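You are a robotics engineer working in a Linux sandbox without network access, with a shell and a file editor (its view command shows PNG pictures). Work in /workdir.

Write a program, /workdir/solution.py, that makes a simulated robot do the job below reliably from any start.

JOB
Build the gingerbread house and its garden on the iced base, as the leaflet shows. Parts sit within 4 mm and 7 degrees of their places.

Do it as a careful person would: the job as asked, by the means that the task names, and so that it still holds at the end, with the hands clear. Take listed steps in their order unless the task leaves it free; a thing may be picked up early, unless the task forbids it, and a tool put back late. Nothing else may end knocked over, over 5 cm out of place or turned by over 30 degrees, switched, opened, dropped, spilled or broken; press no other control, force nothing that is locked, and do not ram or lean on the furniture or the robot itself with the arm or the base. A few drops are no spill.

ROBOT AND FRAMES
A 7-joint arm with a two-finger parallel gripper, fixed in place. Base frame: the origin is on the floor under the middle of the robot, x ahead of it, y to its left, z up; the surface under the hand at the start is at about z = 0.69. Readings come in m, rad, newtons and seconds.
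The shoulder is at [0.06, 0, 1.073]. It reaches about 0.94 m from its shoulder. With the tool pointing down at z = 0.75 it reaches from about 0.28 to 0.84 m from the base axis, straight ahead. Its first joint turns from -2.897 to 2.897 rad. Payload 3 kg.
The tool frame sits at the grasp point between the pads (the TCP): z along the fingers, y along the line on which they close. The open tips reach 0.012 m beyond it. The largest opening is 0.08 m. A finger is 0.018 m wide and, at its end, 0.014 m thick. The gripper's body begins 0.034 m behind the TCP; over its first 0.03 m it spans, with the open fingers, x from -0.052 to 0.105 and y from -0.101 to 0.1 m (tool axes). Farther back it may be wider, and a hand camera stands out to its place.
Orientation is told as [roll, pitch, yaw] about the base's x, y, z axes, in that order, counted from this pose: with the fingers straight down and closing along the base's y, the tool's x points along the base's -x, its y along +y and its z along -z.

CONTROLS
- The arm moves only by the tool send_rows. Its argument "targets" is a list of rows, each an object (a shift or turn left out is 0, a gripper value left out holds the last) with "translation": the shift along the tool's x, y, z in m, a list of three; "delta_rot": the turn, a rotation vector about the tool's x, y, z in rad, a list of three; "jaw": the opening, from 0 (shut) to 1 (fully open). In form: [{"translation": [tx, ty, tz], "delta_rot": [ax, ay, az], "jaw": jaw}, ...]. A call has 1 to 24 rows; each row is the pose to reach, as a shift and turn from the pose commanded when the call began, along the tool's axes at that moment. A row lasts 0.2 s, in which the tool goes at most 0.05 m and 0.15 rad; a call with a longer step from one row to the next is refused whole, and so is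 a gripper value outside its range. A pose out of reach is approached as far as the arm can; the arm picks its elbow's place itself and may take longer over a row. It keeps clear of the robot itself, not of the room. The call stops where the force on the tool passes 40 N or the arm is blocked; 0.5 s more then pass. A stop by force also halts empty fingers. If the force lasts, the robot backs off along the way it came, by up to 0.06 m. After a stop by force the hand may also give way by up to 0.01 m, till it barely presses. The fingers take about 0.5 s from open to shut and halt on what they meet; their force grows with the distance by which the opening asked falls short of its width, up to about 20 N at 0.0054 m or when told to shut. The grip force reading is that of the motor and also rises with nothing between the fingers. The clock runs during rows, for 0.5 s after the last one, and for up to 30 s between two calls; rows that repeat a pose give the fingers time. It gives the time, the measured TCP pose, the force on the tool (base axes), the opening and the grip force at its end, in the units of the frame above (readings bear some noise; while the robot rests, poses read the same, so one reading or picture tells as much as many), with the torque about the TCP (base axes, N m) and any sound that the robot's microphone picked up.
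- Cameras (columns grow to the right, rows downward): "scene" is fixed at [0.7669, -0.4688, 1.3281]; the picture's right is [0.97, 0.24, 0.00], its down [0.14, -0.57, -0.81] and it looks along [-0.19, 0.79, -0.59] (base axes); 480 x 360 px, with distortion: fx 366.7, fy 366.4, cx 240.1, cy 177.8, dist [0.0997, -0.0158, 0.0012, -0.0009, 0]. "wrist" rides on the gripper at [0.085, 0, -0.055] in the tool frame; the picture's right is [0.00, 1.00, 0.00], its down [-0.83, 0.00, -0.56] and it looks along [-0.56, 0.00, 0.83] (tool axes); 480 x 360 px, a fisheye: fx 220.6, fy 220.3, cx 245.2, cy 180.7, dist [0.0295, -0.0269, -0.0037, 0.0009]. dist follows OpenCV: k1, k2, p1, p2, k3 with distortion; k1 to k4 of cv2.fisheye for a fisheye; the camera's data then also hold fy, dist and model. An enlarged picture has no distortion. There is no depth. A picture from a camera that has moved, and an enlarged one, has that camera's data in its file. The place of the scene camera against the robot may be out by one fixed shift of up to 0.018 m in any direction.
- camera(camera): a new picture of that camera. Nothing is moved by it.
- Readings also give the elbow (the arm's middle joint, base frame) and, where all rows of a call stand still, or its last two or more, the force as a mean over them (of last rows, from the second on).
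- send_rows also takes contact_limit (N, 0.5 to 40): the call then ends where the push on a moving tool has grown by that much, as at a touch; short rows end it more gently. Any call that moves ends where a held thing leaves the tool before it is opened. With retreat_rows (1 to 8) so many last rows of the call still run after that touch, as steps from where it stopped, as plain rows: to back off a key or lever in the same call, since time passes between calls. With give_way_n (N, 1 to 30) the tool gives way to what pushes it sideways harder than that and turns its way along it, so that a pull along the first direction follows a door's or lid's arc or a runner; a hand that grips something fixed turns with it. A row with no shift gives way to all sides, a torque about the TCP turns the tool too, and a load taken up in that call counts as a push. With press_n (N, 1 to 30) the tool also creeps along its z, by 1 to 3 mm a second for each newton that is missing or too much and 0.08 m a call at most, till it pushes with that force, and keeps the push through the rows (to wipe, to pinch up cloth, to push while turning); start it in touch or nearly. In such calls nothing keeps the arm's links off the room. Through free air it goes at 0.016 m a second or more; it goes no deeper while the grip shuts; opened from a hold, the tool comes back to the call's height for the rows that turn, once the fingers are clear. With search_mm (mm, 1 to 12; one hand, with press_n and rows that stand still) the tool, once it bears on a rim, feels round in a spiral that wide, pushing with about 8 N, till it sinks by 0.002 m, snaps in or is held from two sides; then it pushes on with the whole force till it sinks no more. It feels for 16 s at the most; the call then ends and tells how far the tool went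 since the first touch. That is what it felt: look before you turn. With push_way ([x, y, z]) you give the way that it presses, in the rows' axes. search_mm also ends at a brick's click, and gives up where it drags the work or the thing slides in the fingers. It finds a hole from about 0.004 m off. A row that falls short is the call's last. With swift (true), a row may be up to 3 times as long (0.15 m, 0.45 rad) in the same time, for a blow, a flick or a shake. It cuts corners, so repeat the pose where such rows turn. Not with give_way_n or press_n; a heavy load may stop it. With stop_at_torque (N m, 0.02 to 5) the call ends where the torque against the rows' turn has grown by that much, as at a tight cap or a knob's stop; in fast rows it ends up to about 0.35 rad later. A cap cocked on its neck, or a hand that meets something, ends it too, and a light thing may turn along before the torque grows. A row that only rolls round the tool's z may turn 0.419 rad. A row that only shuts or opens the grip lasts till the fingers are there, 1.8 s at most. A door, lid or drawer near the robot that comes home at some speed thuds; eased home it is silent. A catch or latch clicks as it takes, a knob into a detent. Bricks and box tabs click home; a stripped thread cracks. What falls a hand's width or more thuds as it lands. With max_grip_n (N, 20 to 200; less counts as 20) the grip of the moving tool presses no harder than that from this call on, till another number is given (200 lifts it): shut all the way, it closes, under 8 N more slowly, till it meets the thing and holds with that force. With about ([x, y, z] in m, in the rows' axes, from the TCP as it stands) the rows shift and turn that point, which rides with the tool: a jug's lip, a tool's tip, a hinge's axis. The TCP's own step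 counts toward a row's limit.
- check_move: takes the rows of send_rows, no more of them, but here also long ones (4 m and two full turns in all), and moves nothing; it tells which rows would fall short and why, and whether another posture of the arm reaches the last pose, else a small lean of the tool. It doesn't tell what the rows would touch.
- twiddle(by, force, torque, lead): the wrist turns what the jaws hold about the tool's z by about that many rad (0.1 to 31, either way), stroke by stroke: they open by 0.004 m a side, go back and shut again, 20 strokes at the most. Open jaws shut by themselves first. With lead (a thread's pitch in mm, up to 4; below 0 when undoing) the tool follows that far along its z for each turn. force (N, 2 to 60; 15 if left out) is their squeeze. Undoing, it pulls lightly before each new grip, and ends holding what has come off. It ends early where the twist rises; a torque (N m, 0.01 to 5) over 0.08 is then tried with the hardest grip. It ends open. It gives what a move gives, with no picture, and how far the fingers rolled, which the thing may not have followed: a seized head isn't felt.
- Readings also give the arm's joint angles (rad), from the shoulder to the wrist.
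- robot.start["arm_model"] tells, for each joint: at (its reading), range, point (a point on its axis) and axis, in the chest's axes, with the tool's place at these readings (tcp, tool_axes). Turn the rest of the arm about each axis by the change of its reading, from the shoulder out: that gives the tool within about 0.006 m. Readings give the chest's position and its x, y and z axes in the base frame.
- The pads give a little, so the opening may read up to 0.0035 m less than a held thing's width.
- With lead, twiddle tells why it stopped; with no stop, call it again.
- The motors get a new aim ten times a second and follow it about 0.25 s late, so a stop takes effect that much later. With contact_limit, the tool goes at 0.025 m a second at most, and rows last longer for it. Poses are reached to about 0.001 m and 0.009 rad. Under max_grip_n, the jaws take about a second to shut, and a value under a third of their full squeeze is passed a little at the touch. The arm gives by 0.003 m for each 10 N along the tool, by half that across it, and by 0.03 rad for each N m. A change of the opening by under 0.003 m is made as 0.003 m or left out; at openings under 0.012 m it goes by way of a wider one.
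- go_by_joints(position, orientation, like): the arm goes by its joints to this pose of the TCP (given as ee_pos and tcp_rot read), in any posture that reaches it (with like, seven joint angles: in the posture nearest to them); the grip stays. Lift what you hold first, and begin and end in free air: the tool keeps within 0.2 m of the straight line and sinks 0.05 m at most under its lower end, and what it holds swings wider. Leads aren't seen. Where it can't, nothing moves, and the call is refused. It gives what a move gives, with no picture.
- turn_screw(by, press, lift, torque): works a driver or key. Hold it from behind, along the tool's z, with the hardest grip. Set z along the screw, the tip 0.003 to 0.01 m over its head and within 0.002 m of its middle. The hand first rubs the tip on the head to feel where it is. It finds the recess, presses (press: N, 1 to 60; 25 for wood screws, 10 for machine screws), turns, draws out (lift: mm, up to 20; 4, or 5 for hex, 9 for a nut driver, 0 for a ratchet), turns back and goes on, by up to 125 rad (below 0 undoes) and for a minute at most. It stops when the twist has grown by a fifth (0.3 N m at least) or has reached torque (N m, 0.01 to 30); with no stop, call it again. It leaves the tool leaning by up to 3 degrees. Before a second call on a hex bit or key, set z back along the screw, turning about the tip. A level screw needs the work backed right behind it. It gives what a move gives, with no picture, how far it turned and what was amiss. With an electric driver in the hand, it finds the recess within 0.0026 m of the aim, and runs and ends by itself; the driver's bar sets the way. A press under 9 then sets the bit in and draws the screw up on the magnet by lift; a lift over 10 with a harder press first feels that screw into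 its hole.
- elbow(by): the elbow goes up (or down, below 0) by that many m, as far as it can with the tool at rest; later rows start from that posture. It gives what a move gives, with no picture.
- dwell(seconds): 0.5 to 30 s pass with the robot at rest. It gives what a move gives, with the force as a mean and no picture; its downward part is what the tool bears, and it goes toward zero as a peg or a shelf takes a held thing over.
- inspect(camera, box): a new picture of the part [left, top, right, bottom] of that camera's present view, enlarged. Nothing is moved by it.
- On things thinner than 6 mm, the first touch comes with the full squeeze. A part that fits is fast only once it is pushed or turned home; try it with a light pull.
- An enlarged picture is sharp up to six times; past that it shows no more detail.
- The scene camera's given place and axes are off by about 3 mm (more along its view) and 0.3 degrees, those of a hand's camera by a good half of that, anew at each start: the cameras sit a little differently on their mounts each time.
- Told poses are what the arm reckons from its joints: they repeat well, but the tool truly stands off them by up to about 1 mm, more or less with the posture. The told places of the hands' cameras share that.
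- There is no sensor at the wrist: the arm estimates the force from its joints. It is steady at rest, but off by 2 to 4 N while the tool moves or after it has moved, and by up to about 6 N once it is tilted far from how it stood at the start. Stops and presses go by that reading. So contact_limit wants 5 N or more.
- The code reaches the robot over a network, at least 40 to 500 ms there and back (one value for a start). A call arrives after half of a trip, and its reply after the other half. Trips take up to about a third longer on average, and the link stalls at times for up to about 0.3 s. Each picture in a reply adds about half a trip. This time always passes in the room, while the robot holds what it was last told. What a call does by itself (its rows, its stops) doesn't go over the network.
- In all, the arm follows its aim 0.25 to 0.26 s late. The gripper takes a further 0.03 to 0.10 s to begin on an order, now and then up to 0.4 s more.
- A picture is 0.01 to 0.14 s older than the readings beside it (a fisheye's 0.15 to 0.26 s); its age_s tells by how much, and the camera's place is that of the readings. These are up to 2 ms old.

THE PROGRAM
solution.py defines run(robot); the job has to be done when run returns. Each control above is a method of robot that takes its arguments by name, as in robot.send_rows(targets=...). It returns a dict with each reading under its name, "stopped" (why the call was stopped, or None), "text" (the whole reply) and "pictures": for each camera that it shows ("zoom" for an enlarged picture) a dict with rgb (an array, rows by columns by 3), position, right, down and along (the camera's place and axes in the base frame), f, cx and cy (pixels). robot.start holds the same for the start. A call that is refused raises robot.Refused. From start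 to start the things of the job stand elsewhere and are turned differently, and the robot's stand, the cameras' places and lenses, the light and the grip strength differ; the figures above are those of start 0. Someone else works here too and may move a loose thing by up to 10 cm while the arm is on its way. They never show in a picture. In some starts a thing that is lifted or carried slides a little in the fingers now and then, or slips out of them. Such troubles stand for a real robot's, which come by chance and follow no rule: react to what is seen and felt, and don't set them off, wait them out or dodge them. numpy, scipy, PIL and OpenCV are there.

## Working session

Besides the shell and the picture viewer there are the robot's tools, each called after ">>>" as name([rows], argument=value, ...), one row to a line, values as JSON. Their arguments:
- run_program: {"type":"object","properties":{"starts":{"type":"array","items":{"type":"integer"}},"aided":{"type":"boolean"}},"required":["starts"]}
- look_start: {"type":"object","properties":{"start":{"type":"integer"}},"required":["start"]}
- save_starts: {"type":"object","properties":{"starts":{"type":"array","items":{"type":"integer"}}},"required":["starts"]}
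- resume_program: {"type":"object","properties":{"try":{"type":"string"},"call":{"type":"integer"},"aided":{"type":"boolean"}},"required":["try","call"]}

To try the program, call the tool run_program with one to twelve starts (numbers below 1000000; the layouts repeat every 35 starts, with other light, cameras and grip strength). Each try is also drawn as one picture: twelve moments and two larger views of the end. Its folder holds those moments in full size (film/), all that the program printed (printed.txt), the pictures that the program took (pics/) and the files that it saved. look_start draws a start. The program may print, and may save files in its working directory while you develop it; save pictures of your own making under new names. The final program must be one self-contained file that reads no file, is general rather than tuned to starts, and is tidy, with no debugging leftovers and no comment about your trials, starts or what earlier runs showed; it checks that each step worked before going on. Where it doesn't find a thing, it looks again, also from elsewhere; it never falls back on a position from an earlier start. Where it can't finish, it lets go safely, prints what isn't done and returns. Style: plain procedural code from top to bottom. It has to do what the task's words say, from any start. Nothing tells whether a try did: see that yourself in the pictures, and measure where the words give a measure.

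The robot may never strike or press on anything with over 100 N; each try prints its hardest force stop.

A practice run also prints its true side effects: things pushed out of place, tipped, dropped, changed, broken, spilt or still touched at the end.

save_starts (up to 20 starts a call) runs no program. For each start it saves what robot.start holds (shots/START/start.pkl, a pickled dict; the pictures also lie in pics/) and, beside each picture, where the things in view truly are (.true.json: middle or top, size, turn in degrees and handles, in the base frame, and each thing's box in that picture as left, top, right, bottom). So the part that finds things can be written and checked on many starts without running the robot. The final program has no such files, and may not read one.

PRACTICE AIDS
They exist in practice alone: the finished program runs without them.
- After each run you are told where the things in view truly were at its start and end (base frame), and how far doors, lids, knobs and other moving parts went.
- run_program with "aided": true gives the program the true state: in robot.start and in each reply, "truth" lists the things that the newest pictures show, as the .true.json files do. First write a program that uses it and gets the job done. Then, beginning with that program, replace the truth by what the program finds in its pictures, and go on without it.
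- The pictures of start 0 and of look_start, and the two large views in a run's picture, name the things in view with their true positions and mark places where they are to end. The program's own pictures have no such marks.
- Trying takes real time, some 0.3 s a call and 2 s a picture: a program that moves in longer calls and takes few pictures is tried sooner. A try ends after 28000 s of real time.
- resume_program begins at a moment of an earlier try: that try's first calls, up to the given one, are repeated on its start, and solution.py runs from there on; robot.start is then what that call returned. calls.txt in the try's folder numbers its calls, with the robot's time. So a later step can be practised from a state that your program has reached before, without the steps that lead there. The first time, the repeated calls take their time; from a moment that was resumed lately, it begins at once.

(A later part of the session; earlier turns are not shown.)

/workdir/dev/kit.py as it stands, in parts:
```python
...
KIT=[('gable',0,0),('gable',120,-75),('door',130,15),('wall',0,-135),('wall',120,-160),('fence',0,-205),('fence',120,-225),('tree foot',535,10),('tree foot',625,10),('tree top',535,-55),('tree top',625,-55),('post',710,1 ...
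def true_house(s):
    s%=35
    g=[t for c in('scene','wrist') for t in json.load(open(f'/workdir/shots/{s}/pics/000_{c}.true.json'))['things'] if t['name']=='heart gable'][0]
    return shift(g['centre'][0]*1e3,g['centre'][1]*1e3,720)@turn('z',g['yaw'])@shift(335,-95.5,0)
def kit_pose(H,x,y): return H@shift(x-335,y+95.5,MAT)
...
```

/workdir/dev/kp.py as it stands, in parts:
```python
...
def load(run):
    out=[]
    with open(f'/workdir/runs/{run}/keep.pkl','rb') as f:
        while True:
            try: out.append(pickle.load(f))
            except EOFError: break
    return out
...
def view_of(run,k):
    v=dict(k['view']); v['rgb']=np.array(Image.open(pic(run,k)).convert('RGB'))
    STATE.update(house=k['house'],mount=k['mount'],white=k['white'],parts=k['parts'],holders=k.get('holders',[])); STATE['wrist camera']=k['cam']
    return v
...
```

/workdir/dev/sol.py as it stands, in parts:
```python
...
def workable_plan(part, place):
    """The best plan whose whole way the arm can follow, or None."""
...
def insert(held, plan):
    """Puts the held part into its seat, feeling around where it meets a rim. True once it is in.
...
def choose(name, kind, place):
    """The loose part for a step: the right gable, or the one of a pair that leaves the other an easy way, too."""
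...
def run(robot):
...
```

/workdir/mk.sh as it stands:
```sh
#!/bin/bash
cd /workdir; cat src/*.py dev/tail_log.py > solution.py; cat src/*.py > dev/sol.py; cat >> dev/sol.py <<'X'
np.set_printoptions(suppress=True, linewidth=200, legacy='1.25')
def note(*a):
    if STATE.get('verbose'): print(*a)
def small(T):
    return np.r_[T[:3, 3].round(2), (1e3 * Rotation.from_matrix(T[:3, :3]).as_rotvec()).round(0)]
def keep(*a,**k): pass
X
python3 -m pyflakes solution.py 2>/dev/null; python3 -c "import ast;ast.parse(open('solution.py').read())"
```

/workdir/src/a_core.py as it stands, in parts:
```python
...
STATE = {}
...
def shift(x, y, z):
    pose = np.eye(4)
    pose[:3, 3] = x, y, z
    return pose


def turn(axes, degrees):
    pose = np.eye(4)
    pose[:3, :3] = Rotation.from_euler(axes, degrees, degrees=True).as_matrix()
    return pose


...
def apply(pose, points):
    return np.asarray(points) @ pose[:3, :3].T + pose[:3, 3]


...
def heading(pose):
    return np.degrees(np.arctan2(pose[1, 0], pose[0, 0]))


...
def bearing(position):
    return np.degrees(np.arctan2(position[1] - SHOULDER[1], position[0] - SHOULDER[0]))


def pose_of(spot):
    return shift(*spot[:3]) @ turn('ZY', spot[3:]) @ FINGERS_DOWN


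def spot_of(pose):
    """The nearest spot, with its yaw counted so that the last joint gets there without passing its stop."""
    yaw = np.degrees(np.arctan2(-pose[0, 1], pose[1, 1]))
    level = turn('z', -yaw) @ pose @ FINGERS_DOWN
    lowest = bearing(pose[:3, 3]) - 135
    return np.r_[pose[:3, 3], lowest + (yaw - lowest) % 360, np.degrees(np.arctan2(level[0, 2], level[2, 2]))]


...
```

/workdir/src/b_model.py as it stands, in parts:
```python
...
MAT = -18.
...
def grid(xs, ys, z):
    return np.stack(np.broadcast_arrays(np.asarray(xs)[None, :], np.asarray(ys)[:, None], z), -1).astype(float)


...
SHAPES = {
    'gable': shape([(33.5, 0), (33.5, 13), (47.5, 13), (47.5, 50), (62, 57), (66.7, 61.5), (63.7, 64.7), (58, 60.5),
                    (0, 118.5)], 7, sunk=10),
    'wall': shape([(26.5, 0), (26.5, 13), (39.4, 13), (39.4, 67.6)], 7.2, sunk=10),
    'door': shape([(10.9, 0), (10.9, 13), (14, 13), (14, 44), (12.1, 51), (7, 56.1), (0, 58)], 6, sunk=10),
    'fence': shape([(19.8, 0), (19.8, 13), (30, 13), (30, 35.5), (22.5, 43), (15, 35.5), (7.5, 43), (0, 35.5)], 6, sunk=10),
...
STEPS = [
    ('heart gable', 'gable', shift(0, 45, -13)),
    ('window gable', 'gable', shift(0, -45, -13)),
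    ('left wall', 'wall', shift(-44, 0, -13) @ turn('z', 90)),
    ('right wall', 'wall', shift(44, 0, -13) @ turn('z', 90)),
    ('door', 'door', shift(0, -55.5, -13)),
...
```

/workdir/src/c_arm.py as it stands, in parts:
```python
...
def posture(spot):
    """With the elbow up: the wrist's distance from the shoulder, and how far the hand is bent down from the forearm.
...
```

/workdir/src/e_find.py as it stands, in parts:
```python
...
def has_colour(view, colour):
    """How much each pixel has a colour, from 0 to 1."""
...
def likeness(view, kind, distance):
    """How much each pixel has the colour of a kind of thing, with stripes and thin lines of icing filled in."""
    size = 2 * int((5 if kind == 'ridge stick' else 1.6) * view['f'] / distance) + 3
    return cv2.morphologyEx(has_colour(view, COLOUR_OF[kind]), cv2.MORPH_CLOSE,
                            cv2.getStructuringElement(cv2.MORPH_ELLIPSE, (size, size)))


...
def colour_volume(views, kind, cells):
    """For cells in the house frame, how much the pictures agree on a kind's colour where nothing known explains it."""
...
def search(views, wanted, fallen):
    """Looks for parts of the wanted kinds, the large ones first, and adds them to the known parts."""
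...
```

```bash
cd /workdir && cat src/f_plan.py src/g_job.py dev/tail_log.py
```

```text
# ---------------------------------------------------------------- planning

def obstacles(without=None):
    """Points on the icing, the parts and the holders, and in the room behind the base that is left to the leaflet."""
    icing = grid(np.arange(PLATE_X[0], PLATE_X[1] + 1, 5), np.arange(PLATE_Y[0], PLATE_Y[1] + 1, 5), 0)
    things = [skin_of(thing) for thing in others_than(without) + STATE['holders']]
    return np.vstack([apply(STATE['house'], icing.reshape(-1, 3)), STATE['leaflet'], *things])


def box_distances(boxes, pose, points):
    """How far each box, given in the frame of a pose, stays from the points and the mat; 20 mm at the most."""
    local = apply(inv(pose), points)
    local = local[((local > boxes[:, :3].min(0) - 20) & (local < boxes[:, 3:].max(0) + 20)).all(1)]
    apart = np.maximum(boxes[:, None, :3] - local, local - boxes[:, None, 3:]).clip(0)
    lowest = pose[2, 3] + np.minimum(boxes[:, :3] * pose[2, :3], boxes[:, 3:] * pose[2, :3]).sum(1)
    return np.minimum(norm(apart, axis=-1).min(1, initial=20), lowest - STATE['house'][2, 3] - MAT)


def clearance(pose, gap, points):
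    """The room around the hand; the fingers are allowed 4 mm less than the rest."""
    distances = box_distances(hand_boxes(gap), pose, points)
    return min(distances[:4].min() + 4, distances[4:].min())


def effort(spot):
    """Grows as the arm gets stretched or folded, or as its last joint nears a stop."""
    twist, (reach, bend) = abs(spot[3] - bearing(spot) - 45), posture(spot)
    return (max(0, reach - 650) / 15 + max(0, 280 - reach) / 15 + max(0, twist - 125) / 12 + max(0, -bend) / 12
            + max(0, reach - 700) / 3 + 99 * (reach > 716))


def route(here, goal, gap, part=None, held=None):
    """The spots of a way up, across and down, no higher than the hand and a part held in it need."""
    points = obstacles(part)

    def free(spot):
        if part:
            body = SHAPES[part['kind']]['skin']
            box, pose = np.r_[body.min(0), body.max(0)][None], pose_of(spot) @ held
            if min(box_distances(box, shift(0, 0, -sag) @ pose, points)[0] for sag in (0, 20)) < 12:
                return False
        return clearance(pose_of(spot), gap, points) >= 14

    for height in np.arange(min(here[2], goal[2]), 1100, 15):
        start, end = at_height(here, max(here[2], height)), at_height(goal, max(goal[2], height))
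        if all(free(spot) for spot in cut_up([start, start, end], 15, 8)[::-1]):
            break
    return [start, start, end, end, goal, goal]


def travel(goal, gap=None, part=None, held=None):
    return go(*route(spot_of(STATE['aim']), goal, max(gap or 0, opening()), part, held), gap=gap)


def gap_for(width):
    return min(width + 12, 80)


def grasps(kind):
    """The ways to hold a kind of part, as (cost, width, pose of the tool in the part's frame)."""
    return [(3 * family + abs(tilt) / 12 + rank / 2 + abs(x) / 8, width, frame @ pose_of([x, 0, z, 0, tilt]))
            for family, (width, frame, heights, offsets, tilts) in enumerate(GRIPS[kind])
            for rank, z in enumerate(heights) for x in {*offsets, *(-x for x in offsets)}
            for tilt in {*tilts, *(-tilt for tilt in tilts)}]


def plans(part, goal):
    """Yields ways to move a part to a goal, the roomy and easy ones first."""
    kind, others, choices = part['kind'], obstacles(part), grasps(part['kind'])
    spins = range(0, 360, 15 if SHAPES[kind]['round'] and kind != 'ridge stick' else 180)
    ends = [[pose @ turn('z', spin) for spin in spins] for pose in (part['pose'], goal['pose'])]
    lifts, yaw, options = (0, max(0, goal['seating'][2])), spot_of(STATE['aim'])[3], []

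    @cache
    def room(end, spin, index):
        pose, gap = shift(0, 0, lifts[end]) @ ends[end][spin], gap_for(choices[index][1])
        hand = pose_of(spot_of(pose @ choices[index][2]))
        points = np.vstack([others, apply(pose, SHAPES[kind]['skin'])])
        least = 99
        for back, rise in ((0, 0), (15, 0), (BACK_OFF, 0), (0, 15), (0, 40)):
            if least > 3:
                least = min(least, clearance(shift(0, 0, rise) @ hand @ shift(0, 0, -back), gap, others if rise else points))
        return least

    def usable(poses, grasp):
        hands = [(spin, pose @ grasp) for spin, pose in enumerate(poses)]
        spots = [(spin, spot_of(hand)) for spin, hand in hands if abs(hand[2, 1]) < .2 and hand[2, 2] < -.4]
        return [(effort(spot), spin, spot[3]) for spin, spot in spots]

    for index, (cost, _, grasp) in enumerate(choices):
        picks = usable(ends[0], grasp)
        options += [(cost + e0 + e1 + (abs(y0 - y1) + abs(y0 - yaw)) / 150, index, s0, s1)
                    for e1, s1, y1 in (usable(ends[1], grasp) if picks else []) for e0, s0, y0 in picks if e0 + e1 < 99]
    options.sort()
    for penalty, low, high in ((0, 7.5, 99), (5, 5.5, 7.5), (10, 4.2, 5.5)):
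        for cost, index, s0, s1 in options:
            if room(1, s1, index) >= low and low <= min(room(0, s0, index), room(1, s1, index)) < high:
                yield dict(goal, cost=cost + penalty, width=choices[index][1], grasp=choices[index][2],
                           source=ends[0][s0], spin=turn('z', spins[s1]), room=(room(0, s0, index), room(1, s1, index)))


def way_in(kind, held, plan):
    """The last spots of the way to a goal, from free air to a little above the seat."""
    target, height = plan['pose'] @ plan['spin'], plan['seating'][0] + 24

    def over(height, twist=0):
        return spot_of(shift(0, 0, height) @ target @ turn('z', twist) @ inv(held))

    if kind == 'door' and plan['place'] is not None:
        return [moved(over(height), STATE['house'][:3, :3] @ (0, -22, 0)), over(height)]
    if kind == 'wall' and plan['place'] is not None:
        twist = min((30, -30), key=lambda twist: effort(over(42, twist)) + abs(over(42, twist)[3] - over(42)[3]) / 30)
        return [over(102, twist), over(42, twist), over(42), over(height)]
    return [over(height)]


def goals(part, place):
    """Yields where a part may be taken: to its place, or else to where it can be set down and gripped anew."""
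    kind = part['kind']
    uphill = shift(4 * np.sign(place[2, 0]), 0, 0) if kind == 'roof panel' else np.eye(4)
    yield {'pose': STATE['house'] @ place @ uphill, 'seating': SEATING[kind], 'place': place}
    empty = [holder for holder in sorted(STATE['holders'], key=lambda holder: norm(holder['pose'][:2, 3]))
             if all(norm(skin_of(other) - holder['pose'][:3, 3], axis=1).min() > 12 for other in STATE['parts'])]
    for holder in empty:
        if holder['kind'] == kind + ' holder':
            yield {'pose': holder['pose'], 'seating': IN_HOLDER, 'place': None}
    for holder in empty:
        if holder['kind'] == 'gable holder' and kind == 'wall' and part['fallen']:
            for spin in (0, 180):
                on_side = turn('z', spin) @ shift(-40.3, 0, 39.4) @ turn('y', 90)
                yield {'pose': holder['pose'] @ on_side, 'seating': IN_HOLDER, 'place': None}


def workable_plan(part, place):
    """The best plan whose whole way the arm can follow, or None."""
    for goal in goals(part, place):
        tried = set()
        for plan in plans(part, goal):
            hand, held, gap = plan['source'] @ plan['grasp'], inv(plan['grasp']), gap_for(plan['width'])
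            pick, put = spot_of(hand), spot_of(plan['pose'] @ plan['spin'] @ plan['grasp'])
            manner = tuple((np.r_[pick[3:], put[3:]] / [25, 7, 25, 7]).round())
            if manner in tried:
                continue
            tried.add(manner)
            last = way_in(part['kind'], held, plan)
            if reachable(*route(spot_of(STATE['aim']), spot_of(hand @ shift(0, 0, -BACK_OFF)), gap), pick,
                         *route(pick, last[0], gap, part, held), *last, put):
                note('plan', len(tried), round(plan['cost'], 1), np.round(plan['room'], 1), plan['width'], plan['grasp'][:3, 3].round(), pick.round(), put.round(), 'final' if plan['place'] is not None else 'STATION')
                return plan
            if len(tried) > 40:
                break
        note('no plan', len(tried))
    return None


def spot_above(thing, yaw, distances, slant=0, part=None):
    """A spot with this yaw from which the wrist camera looks down on a thing at about a slant, or None."""
    body, points = skin_of(thing), obstacles(part)
    top = np.r_[body[:, :2].mean(0), body[:, 2].max()]
    spots = [(abs(34 - tilt - above - slant) / 8 + distance / 50, viewpoint(top, yaw, tilt, distance, above))
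             for tilt in (-15, 0, 15, 30, 45) for above in (19, 0) for distance in distances]
    for _, spot in sorted(spots, key=lambda entry: entry[0] + effort(entry[1]))[:20]:
        if clearance(pose_of(spot), 80, points) >= 15 and reachable(*route(spot_of(STATE['aim']), spot, 80)):
            return spot
    return None


# ---------------------------------------------------------------- looking

def spots_over_mat(offset):
    """Spots for pictures of the whole mat: along its front, and back over its middle with the hand turned."""
    house, row = STATE['house'], np.array([-330, -210, -90, 90, 210, 330]) + offset
    spots = [spot_of(house @ pose_of([x, -110 - offset, 250, 90, -5])) for x in row]
    for x in row[::-1]:
        point = apply(house, [x, -30 - offset, 0])
        spots.append(min((viewpoint(point, heading(house) + yaw, 15, 290, 19) for yaw in (0, 180)),
                         key=lambda spot: effort(spot) + abs(spot[3] - spots[-1][3]) / 60))
    return spots


def spots_around(point):
    """Spots for pictures of a place on the mat, from above and from three sides."""
    point = np.r_[point[:2], STATE['house'][2, 3]]
    return [viewpoint(point, bearing(point) + swing, tilt, 290, 19)
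            for swing, tilt in ((-70, -10), (0, 15), (0, -10), (110, -10), (110, 35))]


def survey(spots, wanted, fallen):
    """Takes pictures from the spots and looks in them for the wanted parts."""
    views = []
    for spot in spots:
        if reachable(spot) and travel(spot, 80):
            views.append(photo())
            keep('survey', views[-1])
    if views:
        search(views, wanted, fallen)


def measure(part, yaw):
    """Looks down on a loose part, from several sides if it has fallen, and measures its pose. False if it is gone."""
    views = []
    for swing, slant in ((-80, 25), (80, 25), (0, 25), (0, 0)) if part['fallen'] else ((0, 0), (40, 0), (-40, 0)):
        spot = spot_above(part, yaw + swing, (130, 160, 200, 250), slant) if part['fallen'] or not views else None
        if spot is not None and travel(spot, 80):
            views.append(close_up(box_around(part)))
            keep('look', views[-1], kind=part['kind'], before=part['pose'], pose=part['pose'])
    if not views:
        return False
    before = part['pose']
    part['pose'], share, _ = fit_part(views, part['kind'], part['pose'], LYING if part['fallen'] else STANDING,
                                      (6, 4, 2.5, 1.5, 1), others_than(part))
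    note('look', len(views), round(share, 2), small(inv(before) @ part['pose']))
    return share > .45


def is_there(part, view):
    """Whether a picture shows a part's outline where it should be; None if too little of that is in sight."""
    _, share, shown = fit_part([view], part['kind'], part['pose'], (2, 2, 0, 0, 0, 20), (3, 2, 1.5), others_than(part))
    note('there', round(share, 2), shown)
    return share > .35 if shown > 20 else None


def stands(part):
    """Checks from above, and from other sides if need be, that a part is where it was put."""
    verdicts, yaw = [], spot_of(STATE['aim'])[3]
    for swing, slant in ((0, 0), (-70, 15), (70, 15)):
        spot = spot_above(part, yaw + swing, (200, 250), slant)
        if spot is not None and travel(spot, 80):
            view = close_up(np.vstack([base_corners(STATE['house']), box_around(part)]))
            keep('after', view, kind=part['kind'], target=part['pose'])
            follow_base(view)
            verdicts.append(is_there(part, view))
            if verdicts[-1]:
                return True
    return False not in verdicts


# ---------------------------------------------------------------- handling

def settle(point, target):
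    """Shifts the tool until a point that rides with it is at the target."""
    for _ in range(4):
        error = target - apply(tool(), point)
        if norm(error[:2]) < .35 and norm(error) < .9:
            break
        go(moved(spot_of(STATE['aim']), error))


def holds(plan):
    return abs(opening() + 1 - plan['width']) < 2.5 + plan['width'] / 20


def let_go(plan):
    set_jaws(gap_for(plan['width']), 2)
    go(spot_of(STATE['aim'] @ shift(0, 0, -BACK_OFF)), stride=8)


def pick_up(part, plan):
    """Takes a part and lifts it clear of its holder. Gives its pose in the hand, or None."""
    hand = plan['source'] @ plan['grasp']
    if not travel(spot_of(hand @ shift(0, 0, -BACK_OFF)), gap_for(plan['width'])):
        return None
    view = close_up(box_around(part))
    keep('pregrasp', view, kind=part['kind'], pose=part['pose'])
    if is_there(part, view) is False:
        return None
    if go(spot_of(hand), stride=4, contact_limit=8):
        settle(np.zeros(3), hand[:3, 3])
    else:
        go_up(1)
    error = inv(hand) @ tool()
    if norm(error[:3, 3]) < 3.5:
        swing = np.degrees(np.arctan2(error[0, 2], error[2, 2]))
        held = inv(plan['grasp'] @ shift(error[0, 3], 0, error[2, 3]) @ turn('y', swing))
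        set_jaws(0, 3, max_grip_n=20)
        note('grip', small(error), opening(), STATE['reading']['joint angles'])
        keep('gripped', close_up(box_around({'kind': part['kind'], 'pose': tool() @ held}, 12)), kind=part['kind'], held=held)
        if holds(plan) and go_up(20, stride=4) and holds(plan):
            return held
    note('PICK FAILED', small(error), opening())
    let_go(plan)
    return None


def lower(held, plan, offset, start):
    """Lowers the held part into its seat from a height, a little to one side. Gives the height that it reaches."""
    foot, seat = held[:3, 3], (plan['pose'] @ plan['spin'])[:3, 3]
    aside = apply(turn('z', spot_of(plan['pose'])[3]), [*offset, 0])

    def height():
        return apply(tool(), foot)[2] - seat[2]

    if go_up(start - height(), stride=3, contact_limit=7):
        settle(foot, seat + aside + [0, 0, start])
        go_up(plan['seating'][2] - height(), stride=1.2, contact_limit=7)
    note('lower', offset, (apply(tool(), foot) - seat).round(1), bool(STATE['reading']['stopped']), STATE['reading']['force'], opening())
    return height()


def insert(held, plan):
    """Puts the held part into its seat, feeling around where it meets a rim. True once it is in.

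    A part that has slid down in the fingers stops early too. A touch beside its slot tells by how much it has slid.
    """
    entry, caught, _ = plan['seating']
    height, slide = lower(held, plan, (0, 0), entry + 2.5), 0
    if height >= caught and holds(plan) and entry <= IN_SLOT[0]:
        height = lower(held, plan, (0, -6), height + entry + 2.5)
        slide = max(0, height - entry)
    for offset in FEELING:
        if height - slide < caught or not holds(plan):
            break
        height = lower(held, plan, offset, height + 2.5)
    return height - slide < caught


def put_down(part, held, plan):
    """Carries the held part to its goal and puts it in, if need be after a new look at the base. True if it went in."""
    def carry(spot):
        arrived = travel(spot, None, part, held) and holds(plan)
        part['pose'] = tool() @ held
        return arrived

    for again in (False, True):
        if again and plan['place'] is not None:
            house, middle = STATE['house'], apply(STATE['house'], [0, -35, 0])
            if carry(viewpoint(middle, spot_of(STATE['aim'])[3], 10, 330, 24)):
                follow_base(close_up(base_corners(house)))
            plan = dict(plan, pose=STATE['house'] @ inv(house) @ plan['pose'])
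        way = way_in(part['kind'], held, plan)
        if holds(plan) and carry(way[0]):
            note('carried', opening(), STATE['reading']['joint angles'])
            keep('lead', close_up(box_around(part, 12)), kind=part['kind'], held=held)
            keep('lead scene', photo('scene'), kind=part['kind'], held=held)
            if plan['place'] is not None and not again and base_shift(close_up(base_corners(STATE['house'])))[1] > 5:
                continue
            if go(*way, stride=3, contact_limit=7) and insert(held, plan):
                part.update(pose=plan['pose'] @ plan['spin'], place=plan['place'], fallen=False)
                return True
            note('NOT IN')
            if holds(plan):
                go(*way[::-1], stride=6)
        if not holds(plan):
            note('LOST', STATE['reading']['time_s'], (inv(STATE['house']) @ tool())[:3, 3].round())
            break
    return False


# ---------------------------------------------------------------- the job

def choose(name, kind, place):
    """The loose part for a step: the right gable, or the one of a pair that leaves the other an easy way, too."""
    loose = [part for part in STATE['parts'] if part['kind'] == kind and part['place'] is None]
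    if kind == 'gable':
        loose = [part for part in loose if (part['pink'] > .15) == (name == 'heart gable')]

    def cost(part, place):
        return next(plans(part, next(goals(part, place))), {'cost': 99})['cost']

    if len(loose) == 2:
        twin = next(other for other_name, other_kind, other in STEPS if other_kind == kind and other_name != name)
        return min((loose, loose[::-1]), key=lambda pair: cost(pair[0], place) + cost(pair[1], twin))[0]
    return loose[0] if loose else None


def find_again(kind, point):
    """Looks for a part that is not where it was: near a point first, then all over the mat. False if it stays lost."""
    known = len(STATE['parts'])
    for spots in ([] if point is None else [spots_around(point)]) + [spots_over_mat(0), spots_over_mat(40)]:
        unwind()
        survey(spots, [kind], True)
        if len(STATE['parts']) > known:
            note('found', (inv(STATE['house']) @ STATE['parts'][-1]['pose']).round(2)[:3])
            return True
    return False


def move_part(part, place):
    """One try to take a part to its place, or to where it is easier to grip. False if it is not to be seen after it."""
    plan = workable_plan(part, place)
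    if plan is None:
        unwind(always=True)
    if not measure(part, spot_of(plan['source'] @ plan['grasp'] if plan else STATE['aim'])[3]):
        return False
    plan = workable_plan(part, place)
    held = plan and pick_up(part, plan)
    if held is None:
        return True
    back = dict(plan, pose=plan['source'], spin=np.eye(4), seating=IN_HOLDER, place=None)
    inserted = put_down(part, held, plan) or holds(plan) and put_down(part, held, back)
    if not inserted and holds(plan):
        go_up(-80, stride=3, contact_limit=7)
    if part['place'] is not None:
        part['pose'] = STATE['house'] @ place
    let_go(plan)
    unwind()
    return inserted and stands(part)


def do_step(name, kind, place):
    """Brings a part to its place. False if that fails."""
    last_seen, moving = None, None
    for _ in range(8):
        note('=====', name, _, STATE['reading']['time_s'])
        unwind()
        part = moving or choose(name, kind, place)
        if part is None and not find_again(kind, last_seen):
            return False
        if part is not None:
            moving = part
            if not move_part(part, place):
                last_seen, moving, STATE['parts'] = part['pose'][:3, 3], None, others_than(part)
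                if find_again(kind, last_seen) and kind != 'gable':
                    moving = STATE['parts'][-1]
            elif part['place'] is not None:
                return True
    return False


def prepare(robot):
    """Finds the base and the parts. False if the base is not to be found."""
    STATE.update(robot=robot, reading=robot.start, parts=[], holders=[], white={},
                 mount={'wrist': np.eye(4), 'scene': np.eye(4)})
    STATE['aim'] = tool()
    STATE['wrist camera'] = inv(tool()) @ as_view(robot.start['pictures']['wrist'], 'wrist')['pose']
    house = find_base()
    go(at_height(spot_of(STATE['aim']), max(tool()[2, 3], 980)))
    if house is None or not calibrate(house):
        return False
    board = grid(np.arange(-160, 161, 10), np.arange(0, 290, 10), 0).reshape(-1, 3)
    STATE['leaflet'] = apply(STATE['house'] @ shift(0, 135, MAT) @ turn('x', 72), board)
    survey(spots_over_mat(0), [kind for _, kind, _ in STEPS], False)
    STATE['holders'] = [{'kind': part['kind'] + ' holder', 'pose': part['pose']} for part in STATE['parts']
                        if part['kind'] + ' holder' in SHAPES]
    return True


def run(robot):
    left = [name for name, _, _ in STEPS]
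    if prepare(robot):
        for name, kind, place in STEPS:
            if not do_step(name, kind, place):
                break
            left.remove(name)
        travel(at_height(spot_of(STATE['aim']), max(tool()[2, 3], 950)), 80)
    print('Not done: ' + ', '.join(left) if left else 'The house and its garden are built.')


# DEV
import pickle as _pk, time as _time
np.set_printoptions(suppress=True, linewidth=200, legacy='1.25')
_T0 = _time.time()
_LAST = {}
def note(*a):
    with open('log.txt', 'a') as f: print(*a, file=f)
def small(T):
    return np.r_[T[:3, 3].round(2), (1e3 * Rotation.from_matrix(T[:3, :3]).as_rotvec()).round(0)]
def keep(label, view, **kw):
    if view is None:
        note('no view', label); return
    v = {k: x for k, x in view.items() if k not in COLOURS and k not in ('rgb', 'open', 'pixels', 'nearness', 'free')}
    with open('keep.pkl', 'ab') as f:
        _pk.dump(dict(kw, label=label, view=v, call=_LAST['n'], truth=_LAST.get('truth'), house=STATE['house'], mount=dict(STATE['mount']), white=dict(STATE['white']),
                      cam=STATE['wrist camera'], parts=[dict(p) for p in STATE['parts']], holders=[dict(p) for p in STATE['holders']], time=STATE['reading']['time_s']), f)
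class _Spy:
    def __init__(self, robot): self._r = robot; self.start = robot.start; self.Refused = robot.Refused; _LAST['n'] = 0
    def __getattr__(self, name):
        def call(**kw):
            _LAST['n'] += 1
            r = getattr(self._r, name)(**kw)
            if r.get('pictures'): _LAST['truth'] = r.get('truth')
            if name == 'check_move' and r.get('would fall short'): note('  #%d check:' % _LAST['n'], r['text'][18:100].replace('\n', ' '))
            if name != 'check_move' and (r.get('stopped') or 'sound' in r.get('text', '') or 'short' in r.get('text', '')):
                note('  #%d %s:' % (_LAST['n'], name), str(r.get('stopped'))[:60], {k: v for k, v in r.items() if not k.startswith(('joints allow', 'stopped')) and k not in ('text', 'time_s', 'ee_pos', 'tcp_rot', 'force', 'ft_torque', 'width', 'grasp_force', 'joint angles', 'elbow', 'chest position', 'chest axes', 'pictures', 'truth')})
            return r
        return call
_run = run
def run(robot):
    _run(_Spy(robot))
    for i, (y, t) in enumerate(((90, 10), (0, 10))):
        s = viewpoint(apply(STATE['house'], [0, -35, 40]), heading(STATE['house']) + y, t, 260, 10)
        if reachable(s) and travel(s, 80): keep('end', close_up(np.vstack([base_corners(STATE['house']), apply(STATE['house'], [[0, 50, 120]])])))
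    note('real', _time.time() - _T0, 'sim', STATE['reading']['time_s'])
```

```bash
cd /workdir && cat dev/kp.py dev/t18.py dev/t8.py dev/kit.py dev/show.py dev/slips.py dev/R13; ls runs
```

```text
import pickle,sys,glob,json,numpy as np,cv2
sys.path.insert(0,'/workdir/dev')
from sol import *
from PIL import Image
def load(run):
    out=[]
    with open(f'/workdir/runs/{run}/keep.pkl','rb') as f:
        while True:
            try: out.append(pickle.load(f))
            except EOFError: break
    return out
_M={}
def pic(run,k):
    if run not in _M:
        calls=[int(l.split()[0]) for l in open(f'/workdir/runs/{run}/calls.txt') if l.split()[0].isdigit() and l.split()[3] in('camera','inspect')]
        fs=sorted([f for f in glob.glob(f'/workdir/runs/{run}/pics/*.png') if not f.split('/')[-1].startswith('000_')],key=lambda f:int(f.split('/')[-1].split('_')[0]))
        assert len(calls)==len(fs),(len(calls),len(fs))
        _M[run]=dict(zip(calls,fs))
    return _M[run][k['call']]
def view_of(run,k):
    v=dict(k['view']); v['rgb']=np.array(Image.open(pic(run,k)).convert('RGB'))
    STATE.update(house=k['house'],mount=k['mount'],white=k['white'],parts=k['parts'],holders=k.get('holders',[])); STATE['wrist camera']=k['cam']
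    return v
def draw(v,kind,pose,col=(0,255,255),img=None):
    img=v['rgb'].copy() if img is None else img
    for f in SHAPES[kind]['faces']:
        px=project(v,apply(pose,f)).clip(-3000,3000)
        cv2.polylines(img,[(px*16).astype(np.int32)],True,col,1,cv2.LINE_AA,4)
    return img
def sheet(imgs,cols,out,size=None):
    h=size or max(i.shape[0] for i in imgs)
    imgs=[cv2.resize(i,(int(i.shape[1]*h/i.shape[0]),h),interpolation=cv2.INTER_AREA) for i in imgs]
    w=max(i.shape[1] for i in imgs)
    rows=(len(imgs)+cols-1)//cols
    S=np.zeros((rows*h,cols*w,3),np.uint8)
    for n,i in enumerate(imgs): S[n//cols*h:n//cols*h+h,n%cols*w:n%cols*w+i.shape[1]]=i
    Image.fromarray(S).save(out)
def label(img,t):
    img=np.ascontiguousarray(img); cv2.putText(img,t,(4,20),0,.6,(0,0,0),3); cv2.putText(img,t,(4,20),0,.6,(255,255,0),1); return img
def rims(v,house,img,col=(255,0,0)):
    for p in project(v,apply(house,base_rims()[0])):
        cv2.circle(img,(int(p[0]*16),int(p[1]*16)),12,col,-1,cv2.LINE_AA,4)
    return img
NAME={'gable':'gable','wall':'house wall','door':'door','fence':'fence','tree foot':'tree foot','tree top':'tree top','roof panel':'roof','ridge stick':'stick','post':'post','red gumdrop':'red gum','yellow gumdrop':'yellow gum','purple gumdrop':'purple gum'}
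def mid(kind):
    b=SHAPES[kind]['skin']; return (b.min(0)+b.max(0))/2
def true_of(k,kind,pose):
    c=apply(pose,mid(kind)); best=None
    for t in k['truth'] or []:
        if NAME[kind] in t['name'] and 'centre' in t:
            d=1000*np.array(t['centre'])-c
            if best is None or norm(d)<norm(best[0]): best=(d,t)
    return best
import sys,time; sys.path.insert(0,'/workdir/dev')
from kp import *
import sol
for run in sys.argv[1:]:
    run=run.rstrip('/').split('/')[-1]
    K=load(run); S=[k for k in K if k['label']=='survey'][:12]
    V=[view_of(run,k) for k in S]; STATE['parts']=[]; STATE.pop('mat',None); log=[]
    sol.note=lambda *a:log.append(a)
    t0=time.time(); search(V,[k for _,k,_ in STEPS],False); o=[]
    for p in STATE['parts']:
        L=[k for k in K if k['label']=='look' and k['kind']==p['kind'] and norm(k['pose'][:3,3]-p['pose'][:3,3])<20]
        if L:
            e=inv(L[0]['pose'])@p['pose']; a=0 if SHAPES[p['kind']]['round'] and p['kind']!='ridge stick' else (heading(e)+90)%180-90
            if norm(e[:3,3])>3.5 or abs(a)>3: o.append('%s %.1f %.0f'%(p['kind'],norm(e[:3,3]),a))
    n={k:[q[1] for q in STEPS].count(k) for k in SHAPES}
    print(run,len(STATE['parts']),'%.0fs'%(time.time()-t0),o,' '.join('%s %.2f/%.2f'%(k[:3]+k[-2:],(sorted(r)[::-1]+[0,0,0])[n[k]-1],(sorted(r)[::-1]+[0,0,0])[n[k]]) for k,r in log))
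from kit import *
import sys,time
for s in map(int,sys.argv[1:]):
    H=STATE['house']=true_house(s);STATE['aim']=pose_of([450,100,950,0,0])
    STATE['parts']=[dict(kind=k,pose=kit_pose(H,x,y),placed=False,pink=.4*(x==0)) for k,x,y in KIT+[('yellow gumdrop',103,-254)]]
    for name,kind,place in STEPS:
        t0=time.time();part=choose(name,kind);log=[]
        import sol;sol.note=lambda *a:log.append(a)
        pl=next(plans(part,H@place),None)
        if pl is None: print(s,name,'NO PLAN');
        else:
            g,a,b=pl;A,B=spot_of(a@g),spot_of(b@g)
            print(s,f'{name:17}',g[:3,3].round(),'tilt',round(A[4]),round(B[4]),'tw',round(A[3]-bearing(A)),round(B[3]-bearing(B)),'yawH',round(B[3]-heading(H)),'str',round(stretch(A)),round(stretch(B)),log[-1][-2:],round(time.time()-t0,1))
            STATE['aim']=b@g
        part['pose']=H@place;part['placed']=True
from sol import *
import pickle,json
KIT=[('gable',0,0),('gable',120,-75),('door',130,15),('wall',0,-135),('wall',120,-160),('fence',0,-205),('fence',120,-225),('tree foot',535,10),('tree foot',625,10),('tree top',535,-55),('tree top',625,-55),('post',710,10),('post',710,-55),('roof panel',540,-170),('roof panel',655,-170),('red gumdrop',445,-285),('purple gumdrop',495,-285),('ridge stick',335,-285)]
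def true_house(s):
    s%=35
    g=[t for c in('scene','wrist') for t in json.load(open(f'/workdir/shots/{s}/pics/000_{c}.true.json'))['things'] if t['name']=='heart gable'][0]
    return shift(g['centre'][0]*1e3,g['centre'][1]*1e3,720)@turn('z',g['yaw'])@shift(335,-95.5,0)
def kit_pose(H,x,y): return H@shift(x-335,y+95.5,MAT)
def load_survey(s):
    d=pickle.load(open(f'/workdir/runs/011_start{s}/survey.pkl','rb'));STATE.update(d['state'])
    H=STATE['house'];STATE['house']=shift(*H[:2,3],719.8)@turn('z',round(heading(H)/45)*45)
    if s in(8,9): STATE['mount']['wrist']=np.array({8:[-0.2,-0.1,0.1,1.3,-0.5,0],9:[-0.6,-1.1,0,0.6,2.7,0.8]}[s])
    STATE['mount']={k:nudge(m) for k,m in STATE['mount'].items()}
    for v in d['views']: v['tool']=v['pose']@inv(STATE['wrist camera']);v['gap']=80
    return d
import sys; sys.path.insert(0,'/workdir/dev')
from kp import *
run=sys.argv[1]; lo,hi=int(sys.argv[2]),int(sys.argv[3]); ims=[]
labels=sys.argv[4].split(',') if len(sys.argv)>4 and sys.argv[4] else None
for k in load(run):
    if lo<=k['call']<=hi and (not labels or k['label'] in labels):
        v=view_of(run,k); im=v['rgb'].copy()
        pose=v['tool']@k['held'] if 'held' in k else k.get('pose',k.get('target'))
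        if pose is not None and 'kind' in k:
            im=draw(v,k['kind'],pose); r=true_of(k,k['kind'],pose)
            if r: print(k['call'],k['label'],k['kind'],(v['tool'][:3,:3].T@r[0]).round(1),'tilt',r[1]['tilt'],'gap',round(v['gap'],1))
        ims.append(label(im,k['label']+' %d'%k['call']))
sheet(ims,int(sys.argv[5]) if len(sys.argv)>5 else 4,'/tmp/a.png',int(sys.argv[6]) if len(sys.argv)>6 else 330)
import sys; sys.path.insert(0,'/workdir/dev')
from kp import *
n=0
for run in sys.argv[1:]:
    run=run.rstrip('/').split('/')[-1]
    try: K=load(run)
    except Exception: continue
    for k in K:
        if k['label'] in('lifted','lead','hover scene'):
            pose=k['view']['tool']@k['held']
            r=true_of(k,k['kind'],pose)
            want=np.degrees(np.arccos(min(1,pose[2,2])))
            cur=(k['view']['tool'][:3,:3].T@r[0],r[1]['tilt']-want) if r and norm(r[0])<30 else None
            if k['label']=='lifted': first=cur
            if k['label']=='hover scene' and cur and first:
                n+=1
                if norm(cur[0]-first[0])>1.9 or abs(cur[1]-first[1])>1.6 or norm(cur[0])>2.7 or abs(cur[1])>2.1:
                    print(run,k['call'],'%-12s'%k['kind'],first[0].round(1),round(first[1],1),'->',cur[0].round(1),round(cur[1],1),'gravity',(-k['view']['tool'][2,:3]).round(1))
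print(n,'carries')
runs/012_start1 runs/012_start8 runs/013_start0 runs/013_start2 runs/013_start3 runs/013_start4 runs/013_start6 runs/013_start7 runs/013_start9 runs/013_start11 runs/013_start12 runs/013_start13
002_start1
003_start0
004_start0
005_start1
005_start108
005_start12
005_start15
005_start19
005_start2
005_start35
005_start36
005_start4
005_start5
005_start77
005_start9
006_start19
007_start18
008_start18
009_start19
010_start19
011_start0
011_start1
011_start4
011_start5
011_start8
011_start9
012_start0
012_start1
012_start8
013_start0
013_start10
013_start11
013_start12
013_start13
013_start2
013_start3
013_start4
013_start5
013_start6
013_start7
013_start9
```

```bash
cd /workdir && ./mk.sh && python3 - <<'X'
import subprocess,resource
print(subprocess.run('python3 dev/t18.py runs/013_start0 runs/013_start5',shell=True,capture_output=True,text=True))
print(resource.getrusage(resource.RUSAGE_CHILDREN).ru_maxrss/1000,'MB')
X
```

```text
CompletedProcess(args='python3 dev/t18.py runs/013_start0 runs/013_start5', returncode=1, stdout='', stderr='Traceback (most recent call last):\n  File "/workdir/dev/t18.py", line 9, in <module>\n    t0=time.time(); search(V,[k for _,k,_ in STEPS],False); o=[]\n                    ~~~~~~^^^^^^^^^^^^^^^^^^^^^^^^^^^^^^^^\n  File "/workdir/dev/sol.py", line 756, in search\n    STATE[\'mat\'] = cv2.convexHull(cells[0][mat > 0][:, :2])\n                   ~~~~~~~~~~~~~~^^^^^^^^^^^^^^^^^^^^^^^^^^\ncv2.error: OpenCV(4.12.0) /io/opencv/modules/imgproc/src/convhull.cpp:143: error: (-215:Assertion failed) total >= 0 && (depth == CV_32F || depth == CV_32S) in function \'convexHull\'\n\n')
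261.428 MB
```

```bash
cd /workdir && cat > dev/t8.py <<'X'
from kit import *
import sys,time,sol
sol.reachable=lambda *a:True
for s in map(int,sys.argv[1:]):
    H=STATE['house']=true_house(s);STATE['aim']=pose_of([450,100,950,0,0])
    STATE['parts']=[dict(kind=k,pose=kit_pose(H,x,y),place=None,fallen=False,pink=.4*(x==0)) for k,x,y in KIT+[('yellow gumdrop',103,-254+20)]]
    STATE['parts'][-1]['pose']=kit_pose(H,60,-285)
    STATE['holders']=[{'kind':p['kind']+' holder','pose':p['pose']} for p in STATE['parts'] if p['kind']+' holder' in SHAPES]
    board = grid(np.arange(-160, 161, 10), np.arange(0, 290, 10), 0).reshape(-1, 3)
    STATE['leaflet'] = apply(STATE['house'] @ shift(0, 135, MAT) @ turn('x', 72), board)
    for name,kind,place in STEPS:
        t0=time.time();part=choose(name,kind,place);log=[]
        sol.note=lambda *a:log.append(a)
        pl=workable_plan(part,place)
        if pl is None: print(s,name,'NO PLAN');
        else:
            A,B=spot_of(pl['source']@pl['grasp']),spot_of(pl['pose']@pl['spin']@pl['grasp'])
            print(s,f'{name:17}',pl['width'],pl['grasp'][:3,3].round(),'tilt',round(A[4]),round(B[4]),'tw',round(A[3]-bearing(A)),round(B[3]-bearing(B)),'yawH',round(B[3]-heading(H)),'post',np.round(posture(A)),np.round(posture(B)),round(pl['cost'],1),np.round(pl['room'],1),pl['place'] is not None,round(time.time()-t0,1))
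            STATE['aim']=pose_of(B)
        part['pose']=H@place;part['place']=place
X
cd dev && python3 t8.py 0 1
```

```text
0 heart gable       8 [ 0.  0. 95.] tilt 0 0 tw 76 106 yawH 180 post [589.  40.] [539.  34.] 0.9 [10.5 10.5] True 0.2
0 window gable      8 [ 0.  0. 95.] tilt 0 0 tw 85 108 yawH 180 post [495.  29.] [454.  25.] 0.0 [10.5 10.5] True 0.1
0 left wall         8 [ 0.  0. 60.] tilt 0 0 tw 72 13 yawH 90 post [467.  21.] [491.  25.] 1.6 [10.4 10.3] True 0.9
0 right wall        8 [ 0.  0. 56.] tilt 0 0 tw 84 21 yawH 90 post [420.  16.] [517.  27.] 1.7 [10.4  7.5] True 0.2
0 door              28 [ 0. 11. 38.] tilt 30 30 tw 177 199 yawH 270 post [516. -14.] [390. -28.] 11.5 [10.   8.2] True 0.9
0 left tree foot    6 [ 0.  0. 48.] tilt 22 22 tw 125 97 yawH 180 post [692.  40.] [499.  23.] 5.7 [ 9.9 10. ] True 1.2
0 right tree foot   6 [ 0.  0. 48.] tilt 0 0 tw 119 115 yawH 180 post [678.  50.] [554.  31.] 2.4 [ 8. 10.] True 0.4
0 left tree top     6 [ 0.  0. 63.] tilt 0 0 tw 122 7 yawH 90 post [621.  41.] [494.  27.] 1.1 [10.  8.] True 0.5
0 right tree top    6 [ 0.  0. 63.] tilt -12 -12 tw -53 25 yawH 90 post [649.  38.] [516.  16.] 2.7 [10.  9.] True 0.3
0 left roof panel   22 [ 0.  0. 24.] tilt 0 -45 tw -52 -77 yawH 0 post [539.  26.] [480.  25.] 0.6 [8.4 8.4] True 0.3
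0 right roof panel  22 [ 0.  0. 24.] tilt 0 45 tw -45 -69 yawH 0 post [613.  36.] [586.  68.] 0.0 [8.4 8.4] True 0.3
0 ridge stick       12 [ 0.  0. 16.] tilt 0 0 tw -65 17 yawH 90 post [348.   1.] [493.  34.] 0.6 [8.  8.9] True 0.2
0 red gumdrop       17 [ 0.  0. 29.] tilt -12 -12 tw 52 -37 yawH 45 post [378.  -2.] [404.  -1.] 2.3 [9.9 7.8] True 1.4
0 yellow gumdrop    17 [ 0.  0. 29.] tilt -30 -30 tw -76 20 yawH 90 post [324.  -4.] [376. -32.] 6.5 [9.3 7.6] True 4.5
0 purple gumdrop    17 [ 0.  0. 29.] tilt -12 -12 tw 57 58 yawH 120 post [409.   3.] [470.  11.] 1.7 [9.9 8.4] True 1.0
0 left post         15 [ 0.  0. 64.] tilt -22 -22 tw -3 -58 yawH 15 post [664.  22.] [356.  -3.] 3.7 [10. 10.] True 3.5
0 right post        15 [ 0.  0. 64.] tilt -30 -30 tw -6 70 yawH 135 post [697.  21.] [390.   5.] 6.5 [10. 10.] True 1.0
0 left fence        6 [ 0.  0. 34.] tilt 0 0 tw 69 100 yawH 180 post [410.  11.] [378.   9.] 0.8 [10.  8.] True 0.8
0 right fence       6 [ 0.  0. 34.] tilt 0 0 tw 84 120 yawH 180 post [365.   6.] [438.  15.] 0.5 [10.  8.] True 0.3
1 heart gable       8 [ 0.  0. 95.] tilt 0 0 tw 87 123 yawH 180 post [452.  24.] [491.  29.] 0.6 [10.5 10.5] True 0.1
1 window gable      8 [ 0.  0. 95.] tilt 0 0 tw 102 128 yawH 180 post [387.  18.] [418.  22.] 0.0 [10.5 10.5] True 0.1
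1 left wall         8 [ 0.  0. 60.] tilt 0 0 tw 86 31 yawH 90 post [329.   7.] [436.  19.] 1.6 [10.4 10.3] True 0.8
1 right wall        8 [ 0.  0. 56.] tilt 0 0 tw -76 39 yawH 90 post [317.   5.] [487.  24.] 1.7 [10.4  7.5] True 0.2
1 door              28 [ 0. 11. 38.] tilt 30 30 tw 191 220 yawH 270 post [419. -27.] [370. -22.] 15.0 [10.   8.2] True 0.9
1 left tree foot    6 [ 0.  0. 48.] tilt 30 30 tw 138 115 yawH 180 post [675.  23.] [405.   0.] 5.3 [ 8.6 10. ] True 1.1
1 right tree foot   6 [ 0.  0. 48.] tilt 0 0 tw 133 132 yawH 180 post [668.  48.] [535.  29.] 1.7 [ 8. 10.] True 0.4
1 left tree top     6 [ 0.  0. 63.] tilt 0 0 tw 137 25 yawH 90 post [620.  41.] [420.  19.] 1.1 [10.  8.] True 0.5
1 right tree top    6 [ 0.  0. 63.] tilt -12 -12 tw -39 42 yawH 90 post [659.  37.] [503.  17.] 3.3 [10.  9.] True 0.3
1 left roof panel   22 [ 0.  0. 24.] tilt 0 -45 tw -35 -59 yawH 0 post [560.  29.] [387.  -6.] 1.1 [8.4 8.4] True 0.3
1 right roof panel  22 [ 0.  0. 24.] tilt 0 45 tw -30 -51 yawH 0 post [655.  43.] [595.  78.] 0.3 [8.4 8.4] True 0.3
1 ridge stick       12 [ 0.  0. 16.] tilt 0 0 tw -39 35 yawH 90 post [343.   0.] [450.  30.] 0.6 [8.  8.9] True 0.2
1 red gumdrop       17 [ 0.  0. 29.] tilt -12 -12 tw 59 0 yawH 60 post [408.   3.] [338. -13.] 2.8 [9.9 8.4] True 1.6
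1 yellow gumdrop    17 [ 0.  0. 29.] tilt -30 -30 tw 113 42 yawH 90 post [260.  13.] [360. -24.] 7.9 [9.9 7.6] True 4.7
1 purple gumdrop    17 [ 0.  0. 29.] tilt -12 -12 tw 62 77 yawH 120 post [450.   9.] [475.  17.] 1.7 [9.9 8.4] True 1.0
1 left post         15 [-6.  0. 64.] tilt -38 -38 tw 7 71 yawH 120 post [701.  12.] [337.   0.] 8.6 [ 9.4 10. ] True 3.2
1 right post        15 [ 0.  0. 64.] tilt -30 -30 tw 10 77 yawH 120 post [679.  16.] [391.  10.] 5.4 [10. 10.] True 0.8
1 left fence        6 [ 0.  0. 34.] tilt 0 0 tw 86 124 yawH 180 post [275.  -6.] [326.   2.] 1.7 [10.  8.] True 0.8
1 right fence       6 [ 0.  0. 31.] tilt -12 -12 tw 107 141 yawH 180 post [282.   1.] [475.  30.] 1.0 [9.  8.6] True 0.3
```

```bash
cd /workdir && grep -n "mat" dev/src_013b/e_find.py | head; cat > /tmp/d.py <<'X'
import sys; sys.path.insert(0,'/workdir/dev')
from kp import *
run='013_start0'
K=load(run); S=[k for k in K if k['label']=='survey'][:12]
V=[view_of(run,k) for k in S]; STATE['parts']=[]
print(STATE['white'], V[0].keys())
print(has_colour(V[0],'mat').mean(), likeness(V[0],'mat',250).mean())
try: search(V,['gable'],False)
except Exception as e: print(e)
cells = np.stack([grid(np.arange(-480, 480, 3.), np.arange(-270, 190, 3.), MAT + z) for z in range(3, 125, 6)])
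vol=colour_volume(V,'mat',cells[:1]); print(vol.shape,vol.max(),vol.mean(), V[0]['nearness'][0].max(), V[0]['free'].mean())
X
python3 /tmp/d.py
```

```text
198:    if 'mat' not in STATE:
199:        mat = cv2.erode((colour_volume(views, 'mat', cells)[0] > .5).astype(np.uint8), np.ones((5, 5)))
200:        STATE['mat'] = cv2.convexHull(cells[0][mat > 0][:, :2].astype(np.float32))
204:            if cv2.pointPolygonTest(STATE['mat'], tuple((inv(STATE['house']) @ pose)[:2, 3]), True) < -15:
{'wrist': array([182., 172., 157.]), 'scene': array([180., 180., 170.])} dict_keys(['position', 'right', 'down', 'along', 'f', 'cx', 'cy', 'fy', 'dist', 'model', 'age_s', 'pose', 'camera', 'tool', 'gap', 'rgb'])
0.18901312 0.19003327
OpenCV(4.12.0) /io/opencv/modules/imgproc/src/convhull.cpp:143: error: (-215:Assertion failed) total >= 0 && (depth == CV_32F || depth == CV_32S) in function 'convexHull'

(1, 154, 320) 1.0 0.37474412 0.5166 0.6777257
```

```bash
cd /workdir && sed -i 's/cv2.convexHull(cells\[0\]\[mat > 0\]\[:, :2\])/cv2.convexHull(cells[0, ..., :2][mat > 0])/' src/e_find.py && ./mk.sh && python3 - <<'X'
import subprocess,resource
r=subprocess.run('python3 dev/t18.py runs/013_start0 runs/013_start5 runs/013_start13',shell=True,capture_output=True,text=True);print(r.stdout,r.stderr)
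print(resource.getrusage(resource.RUSAGE_CHILDREN).ru_maxrss/1000,'MB')
X
```

```text
013_start0 19 11s [] gable 0.56/0.09 walll 0.53/0.19 dooor 0.51/0.18 fence 0.76/0.28 treot 0.74/0.39 treop 0.55/0.09 rooel 0.60/0.18 ridck 0.71/0.39 posst 0.81/0.00 redop 0.90/0.00 yelop 0.66/0.00 purop 0.90/0.00
013_start5 19 11s ['door 1.0 -4'] gable 0.54/0.16 walll 0.44/0.18 dooor 0.53/0.21 fence 0.63/0.28 treot 0.75/0.30 treop 0.55/0.09 rooel 0.54/0.16 ridck 0.69/0.37 posst 0.79/0.00 redop 0.90/0.00 yelop 0.60/0.00 purop 0.90/0.00
013_start13 19 10s [] gable 0.63/0.17 walll 0.53/0.21 dooor 0.67/0.15 fence 0.82/0.27 treot 0.83/0.37 treop 0.63/0.08 rooel 0.73/0.23 ridck 0.81/0.44 posst 0.84/0.00 redop 0.92/0.00 yelop 0.89/0.00 purop 0.91/0.00
 
376.524 MB
```

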